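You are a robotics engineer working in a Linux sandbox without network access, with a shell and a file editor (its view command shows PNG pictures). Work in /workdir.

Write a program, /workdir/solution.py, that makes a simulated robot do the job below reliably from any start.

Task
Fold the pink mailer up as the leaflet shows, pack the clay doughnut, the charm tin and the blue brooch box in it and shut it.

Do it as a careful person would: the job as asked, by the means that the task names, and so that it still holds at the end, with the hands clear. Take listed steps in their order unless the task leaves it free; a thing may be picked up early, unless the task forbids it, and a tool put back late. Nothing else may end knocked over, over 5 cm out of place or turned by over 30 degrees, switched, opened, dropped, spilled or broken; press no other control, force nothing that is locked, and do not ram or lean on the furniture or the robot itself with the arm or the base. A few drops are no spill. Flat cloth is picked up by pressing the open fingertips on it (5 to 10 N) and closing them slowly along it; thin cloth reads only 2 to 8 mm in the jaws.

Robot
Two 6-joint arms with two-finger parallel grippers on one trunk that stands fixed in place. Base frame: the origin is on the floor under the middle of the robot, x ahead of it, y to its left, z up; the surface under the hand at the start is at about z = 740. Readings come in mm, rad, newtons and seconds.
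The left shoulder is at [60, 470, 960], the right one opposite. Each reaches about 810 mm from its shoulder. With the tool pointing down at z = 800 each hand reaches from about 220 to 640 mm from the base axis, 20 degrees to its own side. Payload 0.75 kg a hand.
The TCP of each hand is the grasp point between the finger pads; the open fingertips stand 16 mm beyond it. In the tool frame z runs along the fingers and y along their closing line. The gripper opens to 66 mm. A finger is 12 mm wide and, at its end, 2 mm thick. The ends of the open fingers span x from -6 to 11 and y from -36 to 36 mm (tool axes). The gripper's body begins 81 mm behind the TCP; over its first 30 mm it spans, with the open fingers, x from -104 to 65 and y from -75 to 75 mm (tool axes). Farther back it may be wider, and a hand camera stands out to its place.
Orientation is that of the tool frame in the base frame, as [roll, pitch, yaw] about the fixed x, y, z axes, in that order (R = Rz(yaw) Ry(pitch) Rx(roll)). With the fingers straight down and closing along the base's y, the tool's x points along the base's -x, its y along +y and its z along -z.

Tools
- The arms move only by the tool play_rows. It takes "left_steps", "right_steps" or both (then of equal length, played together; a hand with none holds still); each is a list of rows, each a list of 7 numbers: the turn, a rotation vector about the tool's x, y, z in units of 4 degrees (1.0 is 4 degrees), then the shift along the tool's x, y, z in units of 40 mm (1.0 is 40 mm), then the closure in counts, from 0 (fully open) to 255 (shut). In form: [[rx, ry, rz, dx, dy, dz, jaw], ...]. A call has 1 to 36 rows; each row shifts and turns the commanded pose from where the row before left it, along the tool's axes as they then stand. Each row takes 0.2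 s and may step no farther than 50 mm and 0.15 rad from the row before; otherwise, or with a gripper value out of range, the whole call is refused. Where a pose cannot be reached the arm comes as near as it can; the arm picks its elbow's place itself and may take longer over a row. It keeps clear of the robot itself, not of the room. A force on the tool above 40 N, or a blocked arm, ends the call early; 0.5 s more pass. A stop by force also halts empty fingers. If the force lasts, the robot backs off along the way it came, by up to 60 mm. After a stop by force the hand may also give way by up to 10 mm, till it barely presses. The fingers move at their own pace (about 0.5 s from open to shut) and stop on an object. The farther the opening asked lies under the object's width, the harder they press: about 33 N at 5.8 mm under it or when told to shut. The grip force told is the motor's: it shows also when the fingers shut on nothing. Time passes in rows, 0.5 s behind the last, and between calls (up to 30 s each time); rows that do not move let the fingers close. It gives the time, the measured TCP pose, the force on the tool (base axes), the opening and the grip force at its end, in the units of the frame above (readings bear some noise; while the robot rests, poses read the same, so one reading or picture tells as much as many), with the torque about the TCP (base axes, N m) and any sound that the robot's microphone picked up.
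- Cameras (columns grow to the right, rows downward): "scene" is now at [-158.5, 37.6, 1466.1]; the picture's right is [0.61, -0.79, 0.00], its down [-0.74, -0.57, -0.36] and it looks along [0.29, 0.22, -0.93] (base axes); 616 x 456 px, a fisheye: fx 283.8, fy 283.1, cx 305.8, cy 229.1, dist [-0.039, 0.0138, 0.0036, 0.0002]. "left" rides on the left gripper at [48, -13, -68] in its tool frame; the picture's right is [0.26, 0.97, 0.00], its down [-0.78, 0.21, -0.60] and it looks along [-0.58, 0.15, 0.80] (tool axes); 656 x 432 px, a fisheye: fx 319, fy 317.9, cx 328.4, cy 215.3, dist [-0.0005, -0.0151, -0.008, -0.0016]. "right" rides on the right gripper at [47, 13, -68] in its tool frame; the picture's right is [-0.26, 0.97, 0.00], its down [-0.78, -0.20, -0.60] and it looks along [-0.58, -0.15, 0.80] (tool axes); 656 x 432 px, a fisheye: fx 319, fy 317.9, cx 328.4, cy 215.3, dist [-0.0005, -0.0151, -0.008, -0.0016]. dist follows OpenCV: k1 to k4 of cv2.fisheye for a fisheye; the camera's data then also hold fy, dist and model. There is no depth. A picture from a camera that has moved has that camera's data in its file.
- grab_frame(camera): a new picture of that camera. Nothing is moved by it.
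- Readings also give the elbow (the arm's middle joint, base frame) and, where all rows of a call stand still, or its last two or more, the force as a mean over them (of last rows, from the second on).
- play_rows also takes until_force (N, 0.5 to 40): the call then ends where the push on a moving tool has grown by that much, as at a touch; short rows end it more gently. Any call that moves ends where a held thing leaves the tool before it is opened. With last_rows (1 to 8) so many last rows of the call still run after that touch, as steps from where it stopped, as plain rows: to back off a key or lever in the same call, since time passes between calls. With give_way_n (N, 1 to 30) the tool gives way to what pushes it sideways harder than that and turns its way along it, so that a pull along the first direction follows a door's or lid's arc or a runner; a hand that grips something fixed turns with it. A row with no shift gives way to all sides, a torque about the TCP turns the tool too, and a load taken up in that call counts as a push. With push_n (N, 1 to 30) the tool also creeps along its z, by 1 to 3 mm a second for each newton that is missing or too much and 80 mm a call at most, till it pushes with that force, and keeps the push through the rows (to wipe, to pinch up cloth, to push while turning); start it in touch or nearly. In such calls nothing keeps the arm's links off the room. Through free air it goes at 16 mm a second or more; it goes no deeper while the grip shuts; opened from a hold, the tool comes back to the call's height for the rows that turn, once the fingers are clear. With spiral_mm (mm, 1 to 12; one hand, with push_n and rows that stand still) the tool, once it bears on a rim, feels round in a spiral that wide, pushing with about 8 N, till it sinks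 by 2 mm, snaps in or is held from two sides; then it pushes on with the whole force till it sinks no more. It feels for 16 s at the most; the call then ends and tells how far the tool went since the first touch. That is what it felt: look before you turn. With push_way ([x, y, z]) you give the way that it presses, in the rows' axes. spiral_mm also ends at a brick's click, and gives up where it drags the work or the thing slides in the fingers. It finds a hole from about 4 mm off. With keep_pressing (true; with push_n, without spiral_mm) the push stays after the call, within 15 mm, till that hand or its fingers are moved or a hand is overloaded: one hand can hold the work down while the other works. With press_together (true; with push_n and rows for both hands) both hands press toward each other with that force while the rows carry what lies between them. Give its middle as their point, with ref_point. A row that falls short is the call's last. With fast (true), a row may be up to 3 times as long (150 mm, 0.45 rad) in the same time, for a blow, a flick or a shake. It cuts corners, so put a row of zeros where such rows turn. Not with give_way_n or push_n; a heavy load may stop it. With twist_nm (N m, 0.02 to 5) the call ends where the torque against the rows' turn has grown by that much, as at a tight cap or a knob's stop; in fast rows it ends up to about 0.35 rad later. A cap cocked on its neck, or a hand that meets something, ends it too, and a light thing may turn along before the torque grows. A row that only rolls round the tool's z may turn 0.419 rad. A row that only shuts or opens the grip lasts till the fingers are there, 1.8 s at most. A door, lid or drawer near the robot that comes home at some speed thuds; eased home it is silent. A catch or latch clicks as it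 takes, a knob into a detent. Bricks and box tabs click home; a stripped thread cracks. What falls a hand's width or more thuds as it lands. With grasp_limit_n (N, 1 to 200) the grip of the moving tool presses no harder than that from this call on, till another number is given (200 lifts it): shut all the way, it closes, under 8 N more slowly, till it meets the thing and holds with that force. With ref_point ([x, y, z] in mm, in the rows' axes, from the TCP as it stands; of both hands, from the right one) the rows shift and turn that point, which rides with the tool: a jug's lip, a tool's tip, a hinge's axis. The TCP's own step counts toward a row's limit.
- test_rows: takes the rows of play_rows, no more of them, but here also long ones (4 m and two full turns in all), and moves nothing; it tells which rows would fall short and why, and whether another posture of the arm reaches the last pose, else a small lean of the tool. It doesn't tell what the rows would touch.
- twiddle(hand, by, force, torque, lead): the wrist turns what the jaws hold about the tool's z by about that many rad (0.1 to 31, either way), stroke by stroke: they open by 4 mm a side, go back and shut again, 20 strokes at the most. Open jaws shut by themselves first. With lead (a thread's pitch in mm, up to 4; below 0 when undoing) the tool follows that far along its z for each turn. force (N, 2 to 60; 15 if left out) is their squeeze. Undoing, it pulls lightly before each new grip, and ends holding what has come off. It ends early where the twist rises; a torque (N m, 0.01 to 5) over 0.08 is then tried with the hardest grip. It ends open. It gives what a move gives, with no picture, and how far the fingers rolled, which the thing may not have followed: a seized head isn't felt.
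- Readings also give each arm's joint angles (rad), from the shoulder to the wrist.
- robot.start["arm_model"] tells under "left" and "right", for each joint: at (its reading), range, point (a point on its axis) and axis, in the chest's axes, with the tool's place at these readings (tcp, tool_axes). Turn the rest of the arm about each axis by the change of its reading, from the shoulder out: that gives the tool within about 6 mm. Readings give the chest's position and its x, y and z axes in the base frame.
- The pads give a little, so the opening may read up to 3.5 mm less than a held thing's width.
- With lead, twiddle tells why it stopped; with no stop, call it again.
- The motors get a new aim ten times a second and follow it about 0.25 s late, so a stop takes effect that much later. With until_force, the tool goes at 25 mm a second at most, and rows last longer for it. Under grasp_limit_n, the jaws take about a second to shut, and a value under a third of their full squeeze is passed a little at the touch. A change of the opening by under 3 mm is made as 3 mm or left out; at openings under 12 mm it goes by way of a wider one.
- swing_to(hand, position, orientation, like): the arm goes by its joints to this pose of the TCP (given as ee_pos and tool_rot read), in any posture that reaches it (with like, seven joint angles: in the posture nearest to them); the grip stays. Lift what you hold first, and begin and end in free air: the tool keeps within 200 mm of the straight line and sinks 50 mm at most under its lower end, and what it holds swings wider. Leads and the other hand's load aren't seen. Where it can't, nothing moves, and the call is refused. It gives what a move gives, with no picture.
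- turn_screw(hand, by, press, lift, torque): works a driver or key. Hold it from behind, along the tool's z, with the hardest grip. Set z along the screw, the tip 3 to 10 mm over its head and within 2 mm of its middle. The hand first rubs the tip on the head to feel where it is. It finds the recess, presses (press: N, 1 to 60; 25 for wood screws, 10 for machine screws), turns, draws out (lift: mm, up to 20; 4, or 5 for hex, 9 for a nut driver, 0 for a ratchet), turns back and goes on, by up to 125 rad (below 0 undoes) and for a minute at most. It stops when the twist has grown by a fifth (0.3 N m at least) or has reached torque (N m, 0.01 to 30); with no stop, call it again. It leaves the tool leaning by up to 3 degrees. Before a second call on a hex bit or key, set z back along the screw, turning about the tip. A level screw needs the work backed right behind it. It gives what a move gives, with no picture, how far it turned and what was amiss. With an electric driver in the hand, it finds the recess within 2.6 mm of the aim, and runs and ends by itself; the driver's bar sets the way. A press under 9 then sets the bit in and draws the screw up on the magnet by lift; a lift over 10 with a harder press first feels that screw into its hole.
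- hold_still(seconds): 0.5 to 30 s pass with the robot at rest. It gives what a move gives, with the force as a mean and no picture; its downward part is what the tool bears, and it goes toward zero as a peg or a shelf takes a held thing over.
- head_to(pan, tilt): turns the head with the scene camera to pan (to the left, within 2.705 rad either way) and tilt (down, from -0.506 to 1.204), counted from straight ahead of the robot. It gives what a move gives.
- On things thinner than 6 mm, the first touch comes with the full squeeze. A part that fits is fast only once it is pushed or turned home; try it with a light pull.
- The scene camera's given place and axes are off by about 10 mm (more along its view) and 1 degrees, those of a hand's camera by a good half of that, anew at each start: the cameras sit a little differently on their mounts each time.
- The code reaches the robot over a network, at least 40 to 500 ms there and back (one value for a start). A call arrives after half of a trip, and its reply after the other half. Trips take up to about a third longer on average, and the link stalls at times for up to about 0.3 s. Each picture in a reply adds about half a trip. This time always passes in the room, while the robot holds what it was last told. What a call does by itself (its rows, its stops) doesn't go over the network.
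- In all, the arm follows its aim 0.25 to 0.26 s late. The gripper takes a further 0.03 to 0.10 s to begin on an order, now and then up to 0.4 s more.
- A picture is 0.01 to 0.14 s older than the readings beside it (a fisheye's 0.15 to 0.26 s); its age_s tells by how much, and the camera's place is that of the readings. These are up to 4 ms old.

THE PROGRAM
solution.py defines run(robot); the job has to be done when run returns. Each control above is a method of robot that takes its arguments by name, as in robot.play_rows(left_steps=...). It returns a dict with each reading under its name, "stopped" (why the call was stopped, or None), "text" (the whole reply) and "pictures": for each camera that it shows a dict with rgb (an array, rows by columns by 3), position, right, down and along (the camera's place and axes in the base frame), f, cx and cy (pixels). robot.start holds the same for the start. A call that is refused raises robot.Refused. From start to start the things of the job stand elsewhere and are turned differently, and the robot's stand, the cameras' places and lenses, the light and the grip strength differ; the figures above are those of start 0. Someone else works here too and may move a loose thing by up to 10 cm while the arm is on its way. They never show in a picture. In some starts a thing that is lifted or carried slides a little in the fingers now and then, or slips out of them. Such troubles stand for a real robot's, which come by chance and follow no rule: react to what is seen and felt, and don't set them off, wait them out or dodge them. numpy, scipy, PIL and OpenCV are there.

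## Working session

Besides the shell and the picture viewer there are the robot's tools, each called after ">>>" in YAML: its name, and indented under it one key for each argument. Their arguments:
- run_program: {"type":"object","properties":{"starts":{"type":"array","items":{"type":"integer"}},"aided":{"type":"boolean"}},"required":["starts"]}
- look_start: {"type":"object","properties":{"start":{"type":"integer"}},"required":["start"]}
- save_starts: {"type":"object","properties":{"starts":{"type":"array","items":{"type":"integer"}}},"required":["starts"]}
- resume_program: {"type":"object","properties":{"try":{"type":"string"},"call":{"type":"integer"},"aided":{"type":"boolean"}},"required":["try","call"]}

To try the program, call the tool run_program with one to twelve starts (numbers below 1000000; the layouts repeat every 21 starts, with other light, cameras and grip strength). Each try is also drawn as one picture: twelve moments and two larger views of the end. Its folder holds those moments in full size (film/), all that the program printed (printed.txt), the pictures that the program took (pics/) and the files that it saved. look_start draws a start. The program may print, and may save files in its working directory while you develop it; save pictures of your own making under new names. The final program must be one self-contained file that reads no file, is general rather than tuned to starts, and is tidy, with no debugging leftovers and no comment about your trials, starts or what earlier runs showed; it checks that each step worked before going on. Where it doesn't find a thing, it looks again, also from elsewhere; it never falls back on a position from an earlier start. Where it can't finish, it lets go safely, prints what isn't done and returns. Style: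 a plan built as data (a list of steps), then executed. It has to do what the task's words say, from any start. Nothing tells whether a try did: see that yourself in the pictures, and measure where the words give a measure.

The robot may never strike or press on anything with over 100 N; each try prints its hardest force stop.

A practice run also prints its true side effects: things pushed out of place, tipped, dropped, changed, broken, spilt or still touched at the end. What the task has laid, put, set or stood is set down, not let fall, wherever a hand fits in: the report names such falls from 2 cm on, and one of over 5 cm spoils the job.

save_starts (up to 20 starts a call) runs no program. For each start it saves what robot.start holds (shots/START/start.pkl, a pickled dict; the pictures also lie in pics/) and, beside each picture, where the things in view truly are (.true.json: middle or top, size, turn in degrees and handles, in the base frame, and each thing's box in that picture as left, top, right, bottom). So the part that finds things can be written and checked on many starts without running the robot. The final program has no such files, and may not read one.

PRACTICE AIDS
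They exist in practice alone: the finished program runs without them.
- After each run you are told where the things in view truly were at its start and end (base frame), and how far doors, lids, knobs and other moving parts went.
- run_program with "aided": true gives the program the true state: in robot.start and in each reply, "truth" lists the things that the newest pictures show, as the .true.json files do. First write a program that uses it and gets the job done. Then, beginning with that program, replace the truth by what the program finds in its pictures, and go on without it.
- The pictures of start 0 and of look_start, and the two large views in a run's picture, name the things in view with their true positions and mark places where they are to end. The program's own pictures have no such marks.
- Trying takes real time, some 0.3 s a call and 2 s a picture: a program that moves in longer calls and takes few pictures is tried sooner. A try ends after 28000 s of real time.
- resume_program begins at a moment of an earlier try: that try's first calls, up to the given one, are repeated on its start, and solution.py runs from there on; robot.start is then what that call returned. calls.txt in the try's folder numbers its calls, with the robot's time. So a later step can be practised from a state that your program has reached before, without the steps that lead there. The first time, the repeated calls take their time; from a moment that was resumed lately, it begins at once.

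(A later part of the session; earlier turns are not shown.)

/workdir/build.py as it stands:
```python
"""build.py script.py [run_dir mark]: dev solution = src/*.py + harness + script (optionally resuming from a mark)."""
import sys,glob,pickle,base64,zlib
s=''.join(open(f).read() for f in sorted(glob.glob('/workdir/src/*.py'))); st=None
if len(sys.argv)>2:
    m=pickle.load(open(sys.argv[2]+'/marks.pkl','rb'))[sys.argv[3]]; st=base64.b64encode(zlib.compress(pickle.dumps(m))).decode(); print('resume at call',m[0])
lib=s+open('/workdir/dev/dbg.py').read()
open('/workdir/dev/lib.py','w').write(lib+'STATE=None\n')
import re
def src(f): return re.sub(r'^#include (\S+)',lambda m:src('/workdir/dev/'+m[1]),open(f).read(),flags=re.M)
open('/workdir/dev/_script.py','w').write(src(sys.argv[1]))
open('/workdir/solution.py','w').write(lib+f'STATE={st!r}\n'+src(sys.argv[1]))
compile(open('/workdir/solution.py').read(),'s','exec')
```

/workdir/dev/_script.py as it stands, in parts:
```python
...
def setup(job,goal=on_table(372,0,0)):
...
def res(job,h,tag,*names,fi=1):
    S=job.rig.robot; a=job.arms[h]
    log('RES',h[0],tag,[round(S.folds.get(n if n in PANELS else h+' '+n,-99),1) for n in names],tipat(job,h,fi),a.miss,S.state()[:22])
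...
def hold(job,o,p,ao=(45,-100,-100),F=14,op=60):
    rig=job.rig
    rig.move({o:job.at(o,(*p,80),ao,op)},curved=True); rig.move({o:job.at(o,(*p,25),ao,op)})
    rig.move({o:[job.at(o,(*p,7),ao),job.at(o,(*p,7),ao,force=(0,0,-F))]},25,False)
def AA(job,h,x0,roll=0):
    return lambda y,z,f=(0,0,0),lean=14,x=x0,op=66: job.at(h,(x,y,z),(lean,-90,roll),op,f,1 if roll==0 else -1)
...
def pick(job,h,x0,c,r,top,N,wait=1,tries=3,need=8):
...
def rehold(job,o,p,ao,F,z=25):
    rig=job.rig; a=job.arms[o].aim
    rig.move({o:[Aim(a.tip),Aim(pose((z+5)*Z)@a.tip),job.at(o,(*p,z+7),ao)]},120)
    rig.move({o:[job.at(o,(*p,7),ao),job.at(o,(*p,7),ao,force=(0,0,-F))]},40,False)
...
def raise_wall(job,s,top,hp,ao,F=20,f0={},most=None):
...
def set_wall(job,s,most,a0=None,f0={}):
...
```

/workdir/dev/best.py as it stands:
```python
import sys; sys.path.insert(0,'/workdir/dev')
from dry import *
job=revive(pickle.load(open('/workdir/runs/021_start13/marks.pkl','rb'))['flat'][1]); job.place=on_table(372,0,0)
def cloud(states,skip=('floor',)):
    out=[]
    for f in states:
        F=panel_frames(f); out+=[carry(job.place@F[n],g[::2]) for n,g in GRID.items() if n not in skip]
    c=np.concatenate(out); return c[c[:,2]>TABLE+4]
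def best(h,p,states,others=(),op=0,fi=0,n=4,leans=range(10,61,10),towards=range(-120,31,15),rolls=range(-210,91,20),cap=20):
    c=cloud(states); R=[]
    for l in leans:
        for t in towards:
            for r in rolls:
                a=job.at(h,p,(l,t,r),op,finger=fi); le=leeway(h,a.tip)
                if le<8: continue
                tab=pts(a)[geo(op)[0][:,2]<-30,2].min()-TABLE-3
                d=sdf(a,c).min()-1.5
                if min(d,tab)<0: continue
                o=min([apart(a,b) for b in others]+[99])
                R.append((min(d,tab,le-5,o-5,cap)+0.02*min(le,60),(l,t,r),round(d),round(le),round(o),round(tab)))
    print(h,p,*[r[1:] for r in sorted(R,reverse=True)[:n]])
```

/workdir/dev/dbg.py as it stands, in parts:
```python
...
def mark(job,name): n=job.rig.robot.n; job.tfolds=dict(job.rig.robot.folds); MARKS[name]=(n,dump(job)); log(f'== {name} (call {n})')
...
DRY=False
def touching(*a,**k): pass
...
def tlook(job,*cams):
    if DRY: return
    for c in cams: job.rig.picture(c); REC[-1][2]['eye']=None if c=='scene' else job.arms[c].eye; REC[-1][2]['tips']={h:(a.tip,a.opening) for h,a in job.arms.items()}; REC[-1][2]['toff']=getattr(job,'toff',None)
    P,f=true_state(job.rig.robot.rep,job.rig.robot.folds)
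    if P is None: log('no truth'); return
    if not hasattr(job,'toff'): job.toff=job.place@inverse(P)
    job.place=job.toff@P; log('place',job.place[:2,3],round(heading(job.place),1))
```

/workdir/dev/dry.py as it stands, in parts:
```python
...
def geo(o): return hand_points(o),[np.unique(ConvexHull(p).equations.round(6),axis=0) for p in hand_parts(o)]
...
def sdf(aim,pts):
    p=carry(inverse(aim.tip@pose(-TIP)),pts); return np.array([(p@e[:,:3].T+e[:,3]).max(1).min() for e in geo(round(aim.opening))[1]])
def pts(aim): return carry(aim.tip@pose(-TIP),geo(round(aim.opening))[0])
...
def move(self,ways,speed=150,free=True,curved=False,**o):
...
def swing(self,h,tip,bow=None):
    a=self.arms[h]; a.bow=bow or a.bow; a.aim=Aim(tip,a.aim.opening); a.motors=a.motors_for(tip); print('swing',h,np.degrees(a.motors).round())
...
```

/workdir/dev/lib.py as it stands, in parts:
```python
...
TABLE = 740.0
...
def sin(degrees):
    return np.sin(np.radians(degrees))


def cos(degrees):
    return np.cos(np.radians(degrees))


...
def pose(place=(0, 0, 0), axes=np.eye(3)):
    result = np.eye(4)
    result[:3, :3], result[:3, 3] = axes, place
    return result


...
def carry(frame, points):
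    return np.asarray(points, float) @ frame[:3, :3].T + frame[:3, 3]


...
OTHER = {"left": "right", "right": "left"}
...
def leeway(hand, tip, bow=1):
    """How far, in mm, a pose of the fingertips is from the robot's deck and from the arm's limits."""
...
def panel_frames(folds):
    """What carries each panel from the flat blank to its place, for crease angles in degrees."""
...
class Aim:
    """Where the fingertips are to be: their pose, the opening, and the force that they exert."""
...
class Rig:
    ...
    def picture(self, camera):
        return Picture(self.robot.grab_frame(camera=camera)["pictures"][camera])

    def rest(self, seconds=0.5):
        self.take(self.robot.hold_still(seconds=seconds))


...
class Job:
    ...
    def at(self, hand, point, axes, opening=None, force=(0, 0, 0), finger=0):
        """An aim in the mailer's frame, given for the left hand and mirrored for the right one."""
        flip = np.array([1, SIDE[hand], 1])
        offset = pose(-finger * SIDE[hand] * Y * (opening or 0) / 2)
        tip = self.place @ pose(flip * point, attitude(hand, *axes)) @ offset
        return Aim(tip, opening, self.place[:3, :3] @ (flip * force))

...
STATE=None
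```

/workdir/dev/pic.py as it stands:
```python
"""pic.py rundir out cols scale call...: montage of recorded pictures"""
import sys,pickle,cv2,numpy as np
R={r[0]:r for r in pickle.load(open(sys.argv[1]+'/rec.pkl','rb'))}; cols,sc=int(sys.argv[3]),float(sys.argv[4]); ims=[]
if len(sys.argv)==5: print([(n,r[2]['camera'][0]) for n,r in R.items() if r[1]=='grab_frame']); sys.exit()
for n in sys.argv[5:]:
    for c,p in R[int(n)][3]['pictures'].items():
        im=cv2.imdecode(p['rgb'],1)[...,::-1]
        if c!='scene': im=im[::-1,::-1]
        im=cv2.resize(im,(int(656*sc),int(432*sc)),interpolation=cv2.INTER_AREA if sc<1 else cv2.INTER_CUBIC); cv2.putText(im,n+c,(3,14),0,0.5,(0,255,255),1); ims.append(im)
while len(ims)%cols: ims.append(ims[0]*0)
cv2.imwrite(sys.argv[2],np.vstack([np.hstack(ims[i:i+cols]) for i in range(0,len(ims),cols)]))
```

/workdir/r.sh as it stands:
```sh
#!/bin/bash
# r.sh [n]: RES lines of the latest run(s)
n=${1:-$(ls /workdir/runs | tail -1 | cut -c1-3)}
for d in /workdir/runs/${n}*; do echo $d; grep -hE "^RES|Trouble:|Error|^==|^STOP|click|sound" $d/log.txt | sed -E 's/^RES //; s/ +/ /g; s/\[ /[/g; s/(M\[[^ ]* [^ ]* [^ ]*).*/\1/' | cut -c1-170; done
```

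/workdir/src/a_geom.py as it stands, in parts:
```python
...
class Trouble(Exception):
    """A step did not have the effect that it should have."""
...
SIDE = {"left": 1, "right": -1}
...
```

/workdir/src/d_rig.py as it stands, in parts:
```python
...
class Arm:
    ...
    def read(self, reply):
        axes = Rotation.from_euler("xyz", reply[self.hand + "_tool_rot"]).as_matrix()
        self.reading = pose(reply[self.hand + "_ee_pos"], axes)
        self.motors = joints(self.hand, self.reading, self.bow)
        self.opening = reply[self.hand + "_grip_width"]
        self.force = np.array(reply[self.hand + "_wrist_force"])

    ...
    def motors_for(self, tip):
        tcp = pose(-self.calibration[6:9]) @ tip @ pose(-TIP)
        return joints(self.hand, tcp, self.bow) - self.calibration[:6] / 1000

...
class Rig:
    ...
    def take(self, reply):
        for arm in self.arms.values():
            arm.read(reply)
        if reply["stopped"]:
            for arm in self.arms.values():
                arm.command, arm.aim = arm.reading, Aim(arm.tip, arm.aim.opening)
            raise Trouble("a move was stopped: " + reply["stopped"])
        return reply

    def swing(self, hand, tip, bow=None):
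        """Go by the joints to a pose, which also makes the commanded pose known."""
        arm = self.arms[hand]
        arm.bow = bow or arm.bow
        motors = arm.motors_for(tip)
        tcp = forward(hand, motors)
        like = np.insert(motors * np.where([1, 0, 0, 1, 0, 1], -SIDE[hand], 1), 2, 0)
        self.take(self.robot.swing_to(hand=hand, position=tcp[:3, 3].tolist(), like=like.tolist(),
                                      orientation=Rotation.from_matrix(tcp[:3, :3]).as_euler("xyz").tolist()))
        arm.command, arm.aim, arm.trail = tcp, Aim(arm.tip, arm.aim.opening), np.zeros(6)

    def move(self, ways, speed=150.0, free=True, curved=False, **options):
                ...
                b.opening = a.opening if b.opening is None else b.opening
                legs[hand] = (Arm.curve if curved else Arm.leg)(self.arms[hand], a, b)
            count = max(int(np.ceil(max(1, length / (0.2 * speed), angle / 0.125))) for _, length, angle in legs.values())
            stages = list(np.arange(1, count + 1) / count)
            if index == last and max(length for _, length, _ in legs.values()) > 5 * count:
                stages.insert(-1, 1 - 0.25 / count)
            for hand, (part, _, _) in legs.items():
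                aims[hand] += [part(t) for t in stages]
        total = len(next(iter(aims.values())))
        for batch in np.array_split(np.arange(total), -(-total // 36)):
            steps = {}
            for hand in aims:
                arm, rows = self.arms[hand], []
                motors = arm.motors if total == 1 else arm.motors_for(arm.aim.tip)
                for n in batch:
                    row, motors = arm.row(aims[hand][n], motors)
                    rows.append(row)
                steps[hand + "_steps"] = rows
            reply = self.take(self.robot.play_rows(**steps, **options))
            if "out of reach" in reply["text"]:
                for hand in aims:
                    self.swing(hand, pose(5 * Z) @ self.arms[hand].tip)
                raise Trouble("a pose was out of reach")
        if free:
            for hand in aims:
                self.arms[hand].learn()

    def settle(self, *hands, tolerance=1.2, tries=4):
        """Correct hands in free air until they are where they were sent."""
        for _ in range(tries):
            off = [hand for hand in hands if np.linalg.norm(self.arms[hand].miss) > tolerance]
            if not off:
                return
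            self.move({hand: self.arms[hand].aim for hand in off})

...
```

```bash
cd /workdir && ./r.sh
```

```text
/workdir/runs/028_start13
l around [60.6, 14.4, -99, 0.0] [-58.4 71.9 50. ] [-0.6 -1. 0.1] M[370, -23, 741]a0
l grip [67.3, 11.3, -99, 0.0] [-74.9 71.7 43.4] [0.3 -1.3 -0.1] M[369, -22, 741]a0
l twist 89 [88.0, 10.0, -99, 0.0] [-58.3 72.7 46.4] [-1. -0.3 -1.1] M[369, -21, 741]a0
l twist 112 [113.6, 8.0, -99, 0.0] [-38.7 72.7 43.5] [0.6 -0.3 -0.6] M[369, -21, 742]a0
l twist 135 [137.7, -2.0, -99, 0.0] [-23.6 72.9 31.2] [0.4 -0.1 -2.9] M[370, -21, 741]a0
l +10 [138.8, -6.0, -99, 0.0] [-22.5 72.9 30.6] [1.5 -0.1 -3.5] M[370, -21, 741]a0
l back [78.0, 0.3, -99, 0.0] [-66.6 70.9 46.1] [-0.6 -2.1 -0.4] M[367, -25, 743]a0t1
l rest [77.9, 0.3, -99, 0.0] [-61.7 148.3 108.4] [-1. -1.7 0.5] M[368, -25, 741]a0
l around [30.7, 12.6, -0.3, 0.3] [106.6 73.1 17.2] [-0.4 0.2 -0.3] M[359, -38, 741]a-3
l grip [39.6, -1.0, 2.1, 5.3] [87.1 72.7 35.6] [-1.3 -0.3 1. ] M[356, -44, 742]a-1
l twist 76 [55.4, -0.5, 4.7, 12.7] [73.6 77.3 45.9] [5.8 4.2 -0.2] M[343, -61, 742]a0
STOP 149 a move was stopped: stopped in row 6 (left hand): the held thing left the tool; the commanded pose is now the measured one
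<run_path>.Trouble: a move was stopped: stopped in row 6 (left hand): the held thing left the tool; the commanded pose is now the measured one
== end (call 149)
```

```bash
cd /workdir && cat > dev/q5.py <<'E'
from best import *
def W(s,a,r=46,y=70):
    p=min(a*1.2,30) if s>0 else min(a,20)
    d=1.5+np.interp(a-p,(0,30,70,90,110,150),(0,4.5,8,8,5,3))
    return job.at('left',(s*(56.5+r*cos(a)+d*sin(a)),y,1.5+r*sin(a)-(d if a>90 else 1.5)*cos(a)),(58,-90,0,-s*p),66,finger=1)
print('back first')
for x in (5,-10,-25): best('right',(x,-30,4),[{'back':a} for a in (80,97)],[W(1,0),W(1,50),W(1,95)],n=3)
print('then front')
for x in (0,10): best('right',(x,-25,4),[{'back':57,'front':a} for a in (60,97)],[W(-1,0),W(-1,50),W(-1,95)],n=3)
print('front first, back to 95')
for x in (0,-15): best('right',(x,-20,4),[{'back':a,'front':57} for a in (80,95)],[W(1,0),W(1,50),W(1,95)],n=3)
print('walls up')
for x,y in ((-10,0),(-10,40),(-25,0)): best('right',(x,y,4),[{'back':82,'front':80,'right front ear':e,'right back ear':e} for e in (0,80)],n=3,leans=range(10,51,10),towards=range(-135,1,15))
E
cd dev && time python3 q5.py
```

```text
back first
right (5, -30, 4) ((40, -30, 90), 18, 34, 24, 20) ((40, -30, -90), 18, 51, 22, 19) ((40, -15, 90), 25, 19, 20, 22)
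right (-10, -30, 4) ((40, -30, 90), 29, 38, 34, 20) ((40, -30, -90), 30, 42, 29, 19) ((40, -15, 10), 19, 35, 24, 18)
right (-25, -30, 4) ((40, -30, -30), 23, 33, 29, 20) ((40, -30, 90), 40, 35, 33, 20) ((40, -15, -10), 30, 29, 30, 19)
then front
right (0, -25, 4) ((30, -105, -150), 10, 65, 22, 28) ((30, -105, -170), 12, 37, 13, 30) ((30, -105, -70), 7, 79, 15, 29)
right (10, -25, 4) ((30, -90, -70), 12, 78, 14, 30) ((30, -90, 90), 10, 76, 13, 35) ((40, -90, -70), 8, 65, 26, 18)
front first, back to 95
right (0, -20, 4) ((30, -15, -90), 12, 67, 15, 31) ((40, -45, -190), 8, 16, 26, 20) ((30, -45, -190), 10, 29, 12, 30)
right (-15, -20, 4) ((30, -60, -190), 15, 27, 16, 30) ((30, -60, -90), 11, 32, 19, 29) ((30, -60, 90), 10, 29, 25, 30)
walls up
right (-10, 0, 4) ((10, -45, -190), 16, 50, 99, 48) ((10, -30, -90), 15, 72, 99, 47) ((10, 0, -90), 15, 58, 99, 49)
right (-10, 40, 4) ((10, 0, -90), 15, 87, 99, 49) ((10, -15, -90), 14, 88, 99, 48) ((10, 0, 90), 15, 24, 99, 49)
right (-25, 0, 4) ((10, -120, -190), 15, 44, 99, 48) ((20, -105, -190), 14, 27, 99, 42) ((10, -135, -170), 13, 58, 99, 47)
real	0m14.535s
user	0m14.562s
sys	0m0.083s
```

```bash
cd /workdir && cat > dev/q6.py <<'E'
from best import *
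def ear(s,e,ax,w=78,rho=36,r=20,off=4):
    n='front' if s<0 else 'back'; F=panel_frames({n:w,f'left {n} ear':e})[f'left {n} ear']
    return job.at('left',carry(F,(s*(56.5+r),85+rho,-off)),ax,0)
for s in (-1,1):
    n='front' if s<0 else 'back'; m='back' if s<0 else 'front'; R=[]
    c=cloud([{'front':78,'back':b,f'left {m} ear':(0 if s>0 else 82)} for b in (76,88)],('floor',f'left {n} ear'))
    for l in (20,30,40,50,58):
      for t0,t1 in ((-90,-90),(-100,-70),(-100,-50),(-80,-80),(-70,-70),(-110,-110),(-100,-30)):
        for r in (-180,-135,-90,-45,0,45,90):
            A=[ear(s,e,(l,t0+(t1-t0)*(e+15)/165,r)) for e in (-15,40,95,150)]
            le=min(leeway('left',a.tip) for a in A); d=min(sdf(a,c).min()-1.5 for a in A); tab=min(pts(a)[geo(0)[0][:,2]<-30,2].min()-TABLE-3 for a in A)
            inner=min(pts(a)[pts(a)[:,2]>TABLE+80,1].min() for a in A)
            R.append((min(d,le-8,tab,14)+inner*0.02,(l,t0,t1,r),round(d),round(le),round(tab),round(inner)))
    print(s,*[r[1:] for r in sorted(R,reverse=True)[:6]],sep='\n')
E
cd dev && time python3 q6.py
```

```text
-1
((20, -90, -90, -180), 9, 18, 56, 19)
((20, -110, -110, -180), 9, 17, 54, 16)
((20, -90, -90, 90), 9, 42, 57, 25)
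((50, -90, -90, -90), 7, 20, 17, 74)
((20, -90, -90, -90), 9, 42, 56, -8)
((30, -90, -90, 90), 8, 42, 49, 41)
1
((50, -70, -70, 0), 5, 55, 17, 72)
((50, -100, -70, 0), 5, 55, 17, 72)
((58, -100, -70, -45), 4, 53, 3, 78)
((50, -80, -80, 0), 3, 71, 17, 79)
((58, -80, -80, -90), 2, 13, 1, 91)
((58, -80, -80, -45), 1, 77, 2, 82)
real	0m3.537s
user	0m3.698s
sys	0m0.044s
```

```bash
cd /workdir && cat > dev/q6.py <<'E'
from best import *
def ear(s,e,ax,w=78,rho=38,r=24,off=4):
    n='front' if s<0 else 'back'; F=panel_frames({n:w,f'left {n} ear':e})[f'left {n} ear']
    return job.at('left',carry(F,(s*(56.5+r),85+rho,-off)),ax,0)
for s in (-1,1):
    n='front' if s<0 else 'back'; m='back' if s<0 else 'front'; R=[]
    cs=[cloud([{'front':78,'back':b,f'left {m} ear':(0 if s>0 else 82)}],('floor',f'left {n} ear','left outer','left top','left inner')) for b in (80,88,80,79)]
    for l in (30,40,45,50,55):
      for t0,t1 in ((-90,-90),(-100,-70),(-100,-55),(-80,-80),(-70,-70),(-100,-30),(-100,-10)):
        for r in (-180,-135,-90,-45,-20,0,45,90):
            A=[ear(s,e,(l,t0+(t1-t0)*(e+15)/160,r)) for e in (-15,40,95,145)]
            le=min(leeway('left',a.tip) for a in A); d=[round(sdf(a,c).min()-1.5) for a,c in zip(A,cs)]; tab=min(pts(a)[geo(0)[0][:,2]<-30,2].min()-TABLE-3 for a in A)
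            inner=min(pts(a)[pts(a)[:,2]>TABLE+80,1].min() for a in A)
            R.append((min(*d,le-8,tab,14)+inner*0.02,(l,t0,t1,r),d,round(le),round(tab),round(inner)))
    print(s,*[r[1:] for r in sorted(R,reverse=True)[:5]],sep='\n')
    l,t0,t1,r=sorted(R,reverse=True)[0][1]
    best('right',(-10,10,4),[{'back':b,'front':80,'right front ear':e,'right back ear':e} for e,b in ((0,88),(80,80))],[ear(s,145,(l,t1,r))],n=3,leans=range(10,41,10),towards=range(-135,1,15))
E
cd dev && time python3 q6.py
```

```text
-1
((30, -80, -80, 0), [24, 21, 13, 13], 30, 50, 39)
((30, -90, -90, 90), [25, 23, 22, 12], 41, 53, 42)
((50, -90, -90, -90), [26, 23, 22, 11], 20, 21, 74)
((45, -80, -80, 0), [24, 21, 24, 11], 39, 32, 69)
((30, -90, -90, -90), [27, 24, 22, 12], 41, 51, 19)
right (-10, 10, 4) ((20, -75, -170), 9, 55, 15, 42) ((20, -60, 90), 9, 39, 27, 40) ((20, -45, 90), 9, 23, 22, 39)
1
((50, -100, -10, -180), [17, 18, 22, 16], 26, 15, -6)
((55, -70, -70, -20), [21, 22, 12, 12], 57, 15, 80)
((55, -80, -80, 0), [23, 23, 22, 13], 84, 10, 84)
((55, -100, -70, -20), [25, 18, 21, 12], 58, 10, 80)
((55, -70, -70, 0), [22, 22, 12, 15], 57, 10, 81)
right (-10, 10, 4) ((30, -75, -150), 0, 38, 5, 31) ((20, -90, -150), 2, 74, 1, 39) ((20, -75, -150), 7, 59, 1, 40)
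real	0m4.568s
user	0m4.564s
sys	0m0.088s
```

```bash
cd /workdir && cat > dev/h4.py <<'E'
#include h3.py
def walls(job,twist=True):
    rig=job.rig; h,o='left','right'; ao=(40,-35,-90); tlook(job,'scene')
    hold(job,o,(-5,-20),ao,op=0,F=16)
    raise_wall(job,1,92,(-5,-30),ao,22)
    mark(job,'back'); ao=(30,-95,-70); rehold(job,o,(4,-10),ao,16,40); touching(job,o,{'back':57})
    raise_wall(job,-1,88,(4,-25),ao,24,{'back':57})
    rig.move({o:[Aim(job.arms[o].aim.tip),job.at(o,(0,0,70),ao),job.at(o,(-15,220,130),ao)]}); mark(job,'raised')
    if not twist: return
    T=job.at(h,(0,190,140),(45,-80,-90)); rig.move({h:T},curved=True); rig.swing(h,T.tip,-1); tlook(job,h,o)
    set_wall(job,-1,135,55,{'back':55}); rig.move({h:job.at(h,(0,200,120),(52,-90,-90))})
    set_wall(job,1,135,55,{'front':80})
    T=job.at(h,(-10,210,140),(45,-80,-90)); rig.move({h:T},curved=True); rig.swing(h,T.tip,1); tlook(job,'left','right'); mark(job,'walls')
def cur(job,f0): return f0 if DRY else {**f0,**job.rig.robot.folds}
HOLD=(20,-65,90)
def hold_in(job,o,p=(-10,12),F=18,ao=HOLD):
    rig=job.rig; rig.move({o:job.at(o,(-30,150,110),ao,0)},curved=True); tlook(job,o)
    rig.move({o:[job.at(o,(p[0]-8,p[1]+25,85),ao),job.at(o,(*p,22),ao)]})
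    rig.move({o:[job.at(o,(*p,6),ao),job.at(o,(*p,6),ao,force=(0,0,-F))]},40,False)
def let_go(job,o,ao=HOLD):
    job.rig.move({o:[Aim(job.arms[o].aim.tip),job.at(o,(-18,45,85),ao),job.at(o,(-30,190,120),ao)]})
def fold_ear(job,h,s,f0,most=145):
    rig=job.rig; w='front' if s<0 else 'back'; n=f'left {w} ear'; N=(w,w+' ear'); ax=(52,-80,0)
    def E(e,k=1,off=5,r=26,rho=38):
        F=panel_frames({w:a,n:e})[n]; return job.at(h,carry(F,(s*(56.5+r),85+rho,-off)),ax,0,F[:3,2]*k*3)
    a=cur(job,f0)[w]
    rig.move({h:job.at(h,(s*70,175,80),ax,0)},curved=True); tlook(job,h); a=cur(job,f0)[w]
    rig.move({h:[E(0,0,22,30,80),E(0,0,20)]},100); touching(job,h,f0,'by')
    for e in np.linspace(0,most,4)[1:]:
        rig.move({h:[E(e-d) for d in (36,24,12,0)]},50,False); res(job,h,f'ear {e:.0f}',*N)
    touching(job,h,{**f0,h+n[4:]:e},e); tlook(job,h); rig.rest(6); res(job,h,'+6',*N)
    rig.move({h:[E(125,.5),E(100,0),E(80,0),E(60,0,8),job.at(h,(s*20,150,70),ax)]},80,False); res(job,h,'rest',*N)
def lift_side(job,h,f0):
    rig=job.rig; N=('outer','top','inner','front ear','back ear'); A=AA(job,h,-8)
    pick(job,h,-8,145,55,16,N[:3],need=3)
    def C(a,k=1,r=100): return A(88.3+r*cos(a)+2*sin(a),1.5+r*sin(a),k*2.6*np.array([0,-sin(a),cos(a)]),58)
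    for a in (30,60,88):
        rig.move({h:[C(a-20),C(a-10),C(a)]},50,False); res(job,h,f'side {a}',*N)
    touching(job,h,{**f0,h+' outer':a},a); rig.rest(4); tlook(job,h)
    rig.move({h:[C(75,.6),C(60,.2),C(45,0),C(35,0),C(35,0,135)]},80,False); res(job,h,'rest',*N)
def roll_side(job,h,f0):
    rig=job.rig; N=('outer','top','inner','front ear','back ear','front','back')
    def U(o,p,rho=36):
        F=panel_frames({'left outer':o,'left top':p/2,'left inner':p/2})['left inner']; return carry(F,(-6,148.2+rho,-1)),F[:3,2]
    def R(o,p,lean,op,f=0,dz=0):
        u,n=U(o,p); return job.at(h,u+dz*Z,(lean,-90,0,-20*np.clip((56-lean)/40,0,1)),op,f*n if np.isscalar(f) else f,-1)
    rig.move({h:job.at(h,(-6,200,75),(50,-90,0),66,finger=-1)}); tlook(job,h)
    for a in ((40,0,50,66,0),(65,0,52,66,1),(90,0,54,66,3),(92,22,54,66,6),(92,45,52,66,6),(92,68,42,62,6),(90,90,28,52,(0,0,-6)),(90,112,14,44,(0,0,-7)),(90,135,4,37,(0,0,-8)),(90,158,2,25,(0,0,-8)),(90,180,0,13,(0,0,-8))):
        rig.move({h:R(*a)},40,False); res(job,h,f'roll {a[0]} {a[1]} w{job.arms[h].opening:.0f}',*N,fi=-1); touching(job,h,{**f0,h+' outer':a[0],h+' top':a[1]/2,h+' inner':a[1]/2},a[:2])
        if a[1] in (45,135): tlook(job,h,OTHER[h]) if 0 else (rig.picture(h),rig.picture(OTHER[h]))
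    a=job.arms[h].aim
    rig.move({h:[Aim(a.tip,0,a.force)]*3},40,False); res(job,h,f'shut w{job.arms[h].opening:.1f}',*N); rig.picture(OTHER[h])
    rig.move({h:[Aim(a.tip,30)]*3},40,False); res(job,h,f'open',*N)
    rig.move({h:Aim(pose(60*Z-15*X)@a.tip,50)}); res(job,h,f'up',*N); tlook(job,h,'scene')
E
cat > dev/s17.py <<'E'
#include h4.py
def script(job):
    if not STATE and not DRY: setup(job)
    walls(job); f={'front':78,'back':78}
    for h in ('left',):
        o=OTHER[h]; hold_in(job,o); touching(job,o,f)
        for s in (1,-1): fold_ear(job,h,s,f); f[h+(' front ear' if s<0 else ' back ear')]=82
    rehold(job,o,(-10,45),HOLD,20,12); touching(job,o,f); mark(job,'ears')
    lift_side(job,h,f); mark(job,'lifted'); roll_side(job,h,f)
E
python3 build.py dev/s17.py runs/021_start13 flat && python3 dev/dry.py dev/_script.py runs/021_start13 flat | sed -E 's#floor/tip[+-]:[0-9-]+ ?##g'
```

```text
resume at call 60
raise_wall:92 {'ltab': 9}
   92.0 r 
   92.0 l back/tip+:-2 lid/tip+:3 Lbe/tip+:-6 Lw/tip+:3
    r 
raise_wall:92 {'hands': 4}
   88.0 r 
   88.0 l front/tip+:-4 Lfe/tip+:-6
raise_wall:95 {'hands': 5}
swing left [-25.   9. 125. 112. -40. -54.]
set_wall:105 {'llee': 7}
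set_wall:107 {'llee': 7}
set_wall:107 {'llee': 7}
   in l 
   135.0 l front/tip+:-1 front/tip-:-2 Lfe/tip+:-1 Lfe/tip-:-1 Lbe/rail:3
   in l 
   135.0 l back/tip+:-2 back/tip-:-1 lid/tip+:-1 lid/tip-:-1 Lbe/tip+:-1 Lbe/tip-:-1 Lw/tip+:-0 Lw/tip-:-1 Lw/fin-:1
swing left [-22.   7. 129. -68.  40. 129.]
    r 
   by l Lbe/tip+:4 Lbe/tip-:4
   145.0 l Lbe/tip+:1 Lbe/tip-:1
   by l 
   145.0 l Lfe/tip+:1 Lfe/tip-:1
    r 
   88 l Li/tip+:1
   (40, 0) l Li/tip-:-3
   (65, 0) l Li/tip-:-1
   (90, 0) l Li/tip-:0
   (92, 22) l Li/tip-:1
   (92, 45) l Li/tip-:1
   (92, 68) l Lfe/tip+:3 Li/tip-:1
   (90, 90) l Lfe/tip+:3 Lo/tip+:2 Li/tip-:0
   (90, 112) l Lfe/tip+:-0 Lo/tip+:1 Li/tip-:-0
roll_side:164 {'hands': 7}
   (90, 135) l Lfe/tip+:-2 Lo/tip+:1 Li/tip-:-0
roll_side:164 {'hands': 8}
   (90, 158) l Lfe/tip+:-3 Lo/tip+:1 Li/tip-:0
roll_side:164 {'hands': 10}
   (90, 180) l Lfe/tip+:-2 Lo/tip+:2 Lt/tip-:4 Li/tip-:1
roll_side:167 {'hands': 10}
roll_side:168 {'hands': 10}
```

>>> resume_program:
  try: "021_start13"
  call: 60
  aided: true

```text
start 13: the program ran to its end; ended at 386 s after 151 calls; force stops 0; side effects: mailer is still touched; mailer left side is still touched; mailer left inner is still touched; picture: runs/029_start13/film.png
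truly, at the start (base frame, mm): pink mailer middle [334.0, 77.0, 741.0], turned -100.0 degrees; clay doughnut middle [431.0, -231.0, 749.0], turned 68.0 degrees; pink mailer inside top [338.0, 76.0, 743.0], turned -100.0 degrees; charm tin middle [610.0, -134.0, 750.0], turned -156.0 degrees; blue brooch box middle [458.0, 366.0, 750.0], turned 113.0 degrees; pink mailer left outer wall middle [354.0, 190.0, 741.0], turned to -0.0 degrees (shut 90.0, open 0.0); pink mailer left front ear middle [272.0, 198.0, 741.0], turned to -0.0 degrees (shut 90.0, open 0.0); pink mailer right inner wall middle [305.0, -95.0, 741.0], turned to 0.0 degrees (shut 90.0, open 0.0); pink mailer right wall top middle [310.0, -66.0, 741.0], turned to 0.0 degrees (shut 90.0, open 0.0); pink mailer left wall top middle [359.0, 219.0, 741.0], turned to 0.0 degrees (shut 90.0, open 0.0); pink mailer right outer wall middle [315.0, -37.0, 741.0], turned to -0.0 degrees (shut 90.0, open 0.0); pink mailer right back ear middle [396.0, -45.0, 741.0], turned to 0.0 degrees (shut 90.0, open 0.0); pink mailer front wall middle [253.0, 91.0, 741.0], turned to 0.0 degrees (shut 90.0, open 0.0); pink mailer left inner wall middle [364.0, 248.0, 741.0], turned to 0.0 degrees (shut 90.0, open 0.0); pink mailer left back ear middle [433.0, 171.0, 741.0], turned to 0.0 degrees (shut 90.0, open 0.0); pink mailer back wall middle [416.0, 63.0, 741.0], turned to -0.0 degrees (shut 90.0, open 0.0)
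truly, at the end (base frame, mm): pink mailer middle [379.0, -5.0, 741.0], turned -88.0 degrees; clay doughnut middle [431.0, -231.0, 749.0], turned 68.0 degrees; pink mailer inside top [383.0, -5.0, 743.0], turned -88.0 degrees; charm tin middle [610.0, -134.0, 750.0], turned -156.0 degrees; blue brooch box middle [458.0, 366.0, 750.0], turned 113.0 degrees; pink mailer left wall top middle [375.0, 77.0, 797.0], turned to 25.0 degrees (shut 90.0, open 0.0); pink mailer left inner wall middle [376.0, 54.0, 787.0], turned to 92.5 degrees (shut 90.0, open 0.0); pink mailer left outer wall middle [375.0, 81.0, 768.0], turned to 94.3 degrees (shut 90.0, open 0.0); pink mailer left front ear middle [332.0, 73.0, 774.0], turned to 101.1 degrees (shut 90.0, open 0.0); pink mailer left back ear middle [419.0, 77.0, 774.0], turned to 101.0 degrees (shut 90.0, open 0.0); pink mailer right outer wall middle [383.0, -120.0, 742.0], turned to 0.1 degrees (shut 90.0, open 0.0); pink mailer right front ear middle [317.0, -117.0, 765.0], turned to -0.9 degrees (shut 90.0, open 0.0); pink mailer front wall middle [313.0, -8.0, 766.0], turned to 68.3 degrees (shut 90.0, open 0.0); pink mailer right wall top middle [384.0, -150.0, 742.0], turned to 0.6 degrees (shut 90.0, open 0.0); pink mailer right back ear middle [449.0, -112.0, 765.0], turned to -0.7 degrees (shut 90.0, open 0.0); pink mailer back wall middle [445.0, -3.0, 766.0], turned to 67.4 degrees (shut 90.0, open 0.0)
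truly, parts that move: pink mailer left outer wall turns from 90 (shut) to 0 (open) degrees: -0 at the start, -2.4 to 98.2 on the way, 94.3 at the end; pink mailer left front ear turns from 90 (shut) to 0 (open) degrees: -0 at the start, -7.6 to 163.1 on the way, 101.1 at the end; pink mailer right inner wall turns from 90 (shut) to 0 (open) degrees: 0 at the start, 0 to 0.3 on the way, 0.3 at the end; pink mailer right wall top turns from 90 (shut) to 0 (open) degrees: 0 at the start, -0.1 to 0.6 on the way, 0.6 at the end; pink mailer left wall top turns from 90 (shut) to 0 (open) degrees: 0 at the start, 0 to 49.6 on the way, 25 at the end; pink mailer right outer wall turns from 90 (shut) to 0 (open) degrees: -0 at the start, -0 to 5 on the way, 0.1 at the end; pink mailer right back ear turns from 90 (shut) to 0 (open) degrees: 0 at the start, -0.7 to 4.6 on the way, -0.7 at the end; pink mailer front wall turns from 90 (shut) to 0 (open) degrees: 0 at the start, 0 to 138.3 on the way, 68.3 at the end
```

```bash
cd /workdir && ./r.sh | grep -vE "^l (out|UP|held|wall 20)"
```

```text
/workdir/runs/029_start13
l top28 y0 136.9 z0 1.8 [30.9] [80.4 130.2 28.5] [0.5 1.3 -0.9] M[378, 1, 741]a-1
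l in [22.6] [78. 128. 6.8] [-2.8 -7.8 4.6] M[378, 1, 741]a-1
l F1 low [1.1, 21.4, 0.0, 5.0] [100.3 67.4 7. ] [-3.9 -2.6 -0. ] M[377, 0, 749]a-1t5
l wall 56 [63.4, 28.5, 0.1] [84.9 73.1 34.4] [-2.9 3.1 -6.2] M[378, 0, 741]a-1
l wall 92 [96.4, 22.1, 0.2] [61.7 73.4 46.7] [-2.3 3.3 -3.4] M[378, 1, 742]a-1
l +4 [96.4, 21.7, 0.2] [61.3 73.7 47.2] [-2.7 3.6 -2.9] M[378, 1, 742]a-1
l rest [49.9, 10.1, 0.3] [60.9 170. 80. ] [1.1 0. 0.1] M[378, 1, 741]a-1
== back (call 90)
l top28 y0 136.1 z0 2.4 [30.8] [-80.1 129.7 28.6] [-0.1 1.7 -0.6] M[378, 1, 741]a-1
l in [16.3] [-82.1 130.4 5.2] [-2.6 -4.6 2.9] M[378, 1, 741]a-1
l F1 low [2.6, 25.0, 0.3, 2.6] [-104.9 72.3 4.7] [-0.7 2. -2.5] M[379, 2, 746]a-1t3
l wall 54 [58.3, 31.9, 0.3] [-87.6 75.6 34.1] [2.9 5.5 -5.6] M[377, -1, 741]a0
l wall 88 [96.0, 22.5, 0.3] [-62.3 77.5 44.2] [6.4 7.3 -5.9] M[377, -1, 741]a0
l +4 [96.0, 23.0, 0.3] [-62.1 77.4 44.2] [6.6 7.2 -5.9] M[377, -1, 741]a0
l rest [54.2, 14.9, 0.3] [-62.4 172.4 80. ] [-2.3 2.4 0.1] M[377, -1, 741]a0
== raised (call 119)
l around [54.1, 14.9, 0.3, 0.0] [-62.6 73.5 48.7] [-0. 0.6 1. ] M[377, -1, 741]a1
l grip [66.9, 12.4, 0.3, 0.0] [-75. 72.5 45.9] [0.3 -0.5 2.3] M[378, -2, 742]a1
l twist 89 [88.2, 11.1, 0.3, 0.0] [-57.5 72.4 48.9] [-0.2 -0.6 1.4] M[380, -2, 741]a2
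l twist 112 [114.0, 8.9, 0.3, 0.0] [-36.2 72.2 46.3] [3.1 -0.7 2.1] M[380, -2, 742]a2t1
l twist 135 [136.5, -2.3, 0.3, 0.0] [-20.6 73. 33.7] [3.3 -0. -0.3] M[381, -3, 741]a2
l +10 [138.3, -7.6, 0.0, 0.0] [-19.5 72.9 32.4] [4.4 -0. -1.6] M[381, -3, 741]a2
l back [77.6, 0.5, 0.0, 0.0] [-65.5 71.1 48. ] [0.6 -1.9 1.5] M[380, -5, 742]a1
l rest [77.6, 0.5, 0.0, 0.0] [-62.4 149.8 109.3] [-1.7 -0.2 1.3] M[380, -5, 742]a1
l around [45.9, 10.1, 0.0, 0.0] [99.9 72.1 28.2] [0.9 -0.8 1.6] M[380, -5, 742]a1
l grip [48.1, 10.2, 0.7, 0.0] [87.9 71.1 37.3] [-0.5 -1.9 2.7] M[378, -6, 741]a2
l twist 76 [73.3, 10.2, 1.3, 0.0] [70.6 72.9 47.9] [2.8 -0.1 1.8] M[380, -6, 742]a3
l twist 105 [104.3, 9.9, 1.3, 0.0] [43.9 72.2 48.6] [-0.4 -0.8 2.7] M[379, -5, 742]a3
l twist 135 [137.0, -1.6, -1.6, 0.0] [20.2 71.6 33.7] [-3.7 -1.5 -0.3] M[379, -5, 741]a3
l +10 [139.4, -7.1, -2.2, 0.0] [19. 71.9 32.2] [-5. -1.2 -1.8] M[379, -5, 741]a3
l back [77.7, 0.1, -0.3, 0.0] [66.6 73.6 47.5] [0.5 0.6 1. ] M[379, -5, 742]a2
l rest [77.7, 0.1, -0.3, 0.0] [93.9 151.4 99.7] [-2.1 1.3 -0.8] M[379, -4, 741]a2
== walls (call 158)
l ear 48 [83.7, 64.2] [28.1 105.7 33.6] [-10.1 -9.8 1.6] M[379, -5, 741]a2
l ear 97 [78.7, 98.0] [18.3 81. 36.3] [-5.9 -6.2 1.2] M[379, -5, 741]a2
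l ear 145 [68.8, 140.5] [38.5 58.9 33. ] [2.9 1.4 0.3] M[379, -5, 741]a2
l +6 [68.8, 142.0] [39.3 59.1 33. ] [3.7 1.2 0.3] M[379, -5, 741]a2
l rest [68.8, 83.2] [18.7 150.2 69.9] [-1.3 0.2 -0.1] M[379, -5, 741]a2
l ear 48 [82.8, 48.1] [-36.1 114.1 35.1] [2.5 -0.9 3. ] M[379, -5, 741]a2
l ear 97 [77.8, 103.0] [-29.8 80.8 38. ] [-5.1 -6.4 2.9] M[379, -5, 741]a2
l ear 145 [70.0, 163.1] [-47.8 50.1 32.6] [-11.9 -7.9 -0.1] M[379, -5, 741]a2
l +6 [70.0, 163.1] [-47.5 49.4 32.4] [-11.6 -8.7 -0.3] M[379, -5, 741]a2
l rest [70.0, 96.5] [-19.4 149.7 70.8] [0.6 -0.3 0.8] M[379, -5, 741]a2
== ears (call 182)
l top16 y0 198.1 z0 1.7 [4.0, 4.4, 3.9] [-7.8 196.9 15.6] [0. 1.2 -1.9] M[379, -5, 741]a2
l in [1.1, 1.3, 1.3] [-7.9 196.9 1.9] [0.1 -0.3 -0.8] M[379, -5, 741]a2
l side 30 [26.1, 7.5, 6.4, 96.5, 83.1] [-10.3 173.2 53.5] [-2.2 -2.5 2.1] M[379, -5, 741]a2
l side 60 [55.8, 7.4, 6.3, 96.5, 83.1] [-11.8 136.9 90.2] [-3.7 -3.1 2.2] M[379, -5, 741]a2
l side 88 [83.3, 7.4, 6.3, 96.5, 83.1] [-13.5 90.6 101.9] [-5.4 -3.3 0.5] M[379, -5, 741]a2
l rest [45.6, 1.4, 1.4, 96.5, 83.1] [-9.5 199.5 79. ] [-1.5 -0.7 -0. ] M[379, -5, 741]a2
== lifted (call 198)
l roll 40 0 w66 [45.6, 1.4, 1.4, 96.5, 83.2, 70.0, 68.9] [-5.6 163.6 60.7] [0.3 0.3 -0.5] M[379, -5, 741]a2
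l roll 65 0 w66 [65.2, 1.5, 1.4, 96.5, 83.2, 70.0, 68.9] [-7.7 130.3 88.7] [-1.5 -0.8 1.4] M[379, -5, 741]a2
l roll 90 0 w66 [89.7, 3.9, 3.1, 96.5, 89.4, 70.0, 68.9] [-13.4 86.2 99.8] [-6.9 -5. 2.3] M[379, -5, 741]a2
l roll 92 22 w66 [96.4, 11.0, 9.3, 108.0, 107.2, 69.9, 68.8] [-17. 65. 96.2] [-10.5 -8. 1. ] M[379, -5, 741]a2
l roll 92 45 w66 [96.8, 26.9, 13.5, 109.9, 108.3, 69.9, 68.7] [-16.5 52.7 86. ] [-9.8 -6.5 -1.1] M[379, -5, 741]a2
l roll 92 68 w62 [97.8, 49.6, 13.4, 115.2, 115.2, 69.8, 68.8] [-15.3 46.8 70.5] [-8.9 -2.7 -4. ] M[379, -5, 741]a2
l roll 90 90 w53 [98.2, 47.5, 38.1, 116.3, 115.9, 69.8, 69.1] [-13.5 47.2 59.4] [-7.7 -0.4 -2.4] M[379, -5, 741]a2
l roll 90 112 w45 [97.2, 31.8, 76.7, 109.7, 109.3, 69.2, 68.1] [-9.7 45.1 48.1] [-3.7 -3.2 0.8] M[379, -5, 741]a2
STOP 211 a move was stopped: stopped in row 3 (left hand): the held thing left the tool; the commanded pose is now the measured one
<run_path>.Trouble: a move was stopped: stopped in row 3 (left hand): the held thing left the tool; the commanded pose is now the measured one
== end (call 211)
```

```bash
cd /workdir
python3 dev/pic.py runs/029_start13 x 1 1 | tail -c 200; grep -E "^(20[6-9]|21[0-1]) " runs/029_start13/log.txt | sed -E 's/ +/ /g; s/\[ /[/g' | cut -c1-130; python3 - <<'E'
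import pickle
R=pickle.load(open('/workdir/runs/029_start13/rec.pkl','rb'))
for n,name,kw,rep in R[-2:]: print(n,rep['right_wrist_force'],rep['right_ee_pos'],rep['left_grip_width'],rep['left_finger_force'],rep['left_wrist_force'])
E
```

```text
, 'l'), (145, 'l'), (149, 's'), (153, 'l'), (154, 's'), (157, 'l'), (158, 'r'), (160, 'r'), (164, 'l'), (169, 'l'), (173, 'l'), (178, 'l'), (185, 'l'), (197, 'l'), (200, 'l'), (206, 'l'), (207, 'r')]
208 t382 L[-12.5 70. 50.1] miss[-8.9 -2.7 -4. ] F[-1 2 -1] w62.2 M[379, -5, 741]a2 front=70 back=69 Lfe=115 Lbe=115 Lo=98 Lt=50 Li
209 t383 L[-10.8 70.2 47.6] miss[-7.7 -0.4 -2.4] F[-2 1 3] w52.7 M[379, -5, 741]a2 front=70 back=69 Lfe=116 Lbe=116 Lo=98 Lt=48 Li
210 t384 L[-7.9 66.4 43. ] miss[-3.7 -3.2 0.8] F[-4 4 12] w44.9 M[379, -5, 741]a2 front=69 back=68 Lfe=110 Lbe=109 Lo=97 Lt=32 Li=
210 [2.7, 3.6, 22.9] [366.1, -59.1, 756.9] 44.9 1.6 [-4.2, 4.2, 11.9]
211 [-0.1, -0.9, 5.1] [366.1, -59.0, 757.2] 37.7 6.2 [-2.8, 4.1, 5.4]
```

View /workdir/runs/029_start13/film.png

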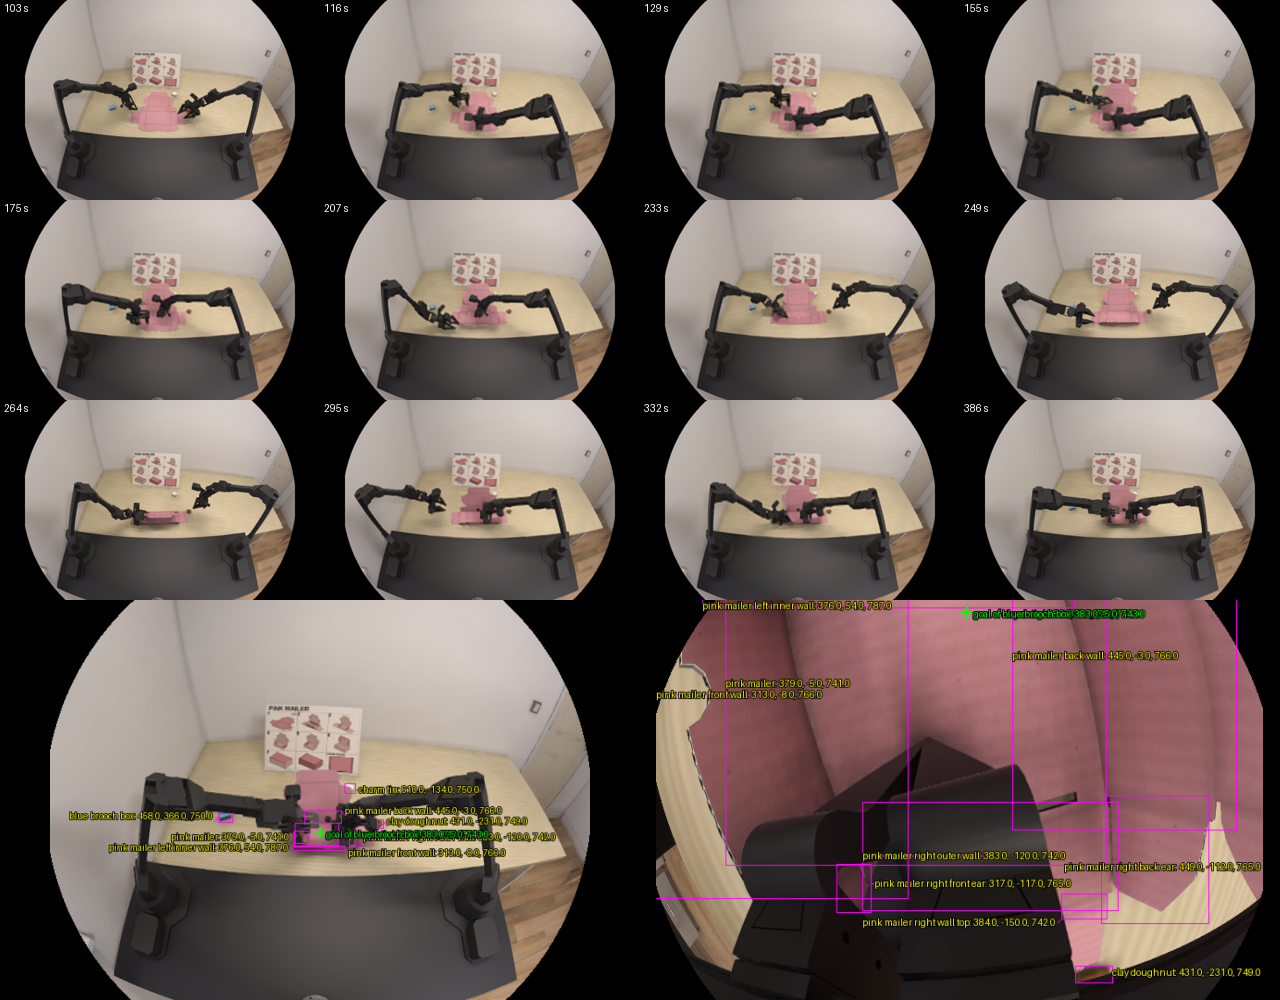

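```bash
cd /workdir && python3 - <<'E'
s=open('src/d_rig.py').read()
a=s.index('        if reply["stopped"]:'); b=s.index('    def swing(')
s=s[:a]+'''        if reply["stopped"]:
            for arm in self.arms.values():
                arm.command = arm.reading
            if "left the tool" not in reply["stopped"]:
                for arm in self.arms.values():
                    arm.aim = Aim(arm.tip, arm.aim.opening)
                raise Trouble("a move was stopped: " + reply["stopped"])
        return reply

'''+s[b:]
a=s.index('        total = len(next(iter(aims.values())))'); b=s.index('        if free:')
s=s[:a]+'''        self.play(aims, **options)
'''+s[b:]
s=s.replace('''    def settle(self''','''    def play(self, aims, **options):
        """Play one row for each aim. Card that swings out of the jaws stops a call; the rest is then played anew."""
        total, done, interrupted = len(next(iter(aims.values()))), 0, False
        while done < total:
            batch, steps = range(done, min(done + 36, total)), {}
            for hand in SIDE if interrupted else aims:
                arm, rows = self.arms[hand], []
                motors = arm.motors if total == 1 or interrupted else arm.motors_for(arm.aim.tip)
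                for n in batch:
                    row, motors = arm.row(aims[hand][n] if hand in aims else arm.aim, motors)
                    rows.append(row)
                steps[hand + "_steps"] = rows
            reply = self.take(self.robot.play_rows(**steps, **options))
            if "out of reach" in reply["text"]:
                for hand in aims:
                    self.swing(hand, pose(5 * Z) @ self.arms[hand].tip)
                raise Trouble("a pose was out of reach")
            interrupted = bool(reply["stopped"])
            row = re.search(r"row (\\d+)", reply["stopped"] or "")
            done += int(row[1]) - 1 if row else len(batch) - interrupted

    def settle(self''')
open('src/d_rig.py','w').write(s)
s=open('src/a_geom.py').read(); open('src/a_geom.py','w').write('import re\n\n'+s)
E
cat > dev/s18.py <<'E'
#include h4.py
def script(job):
    f={'front':78,'back':78,'left front ear':90,'left back ear':90}
    roll_side(job,'left',f)
E
python3 build.py dev/s18.py runs/029_start13 lifted
```

```text
resume at call 198
```

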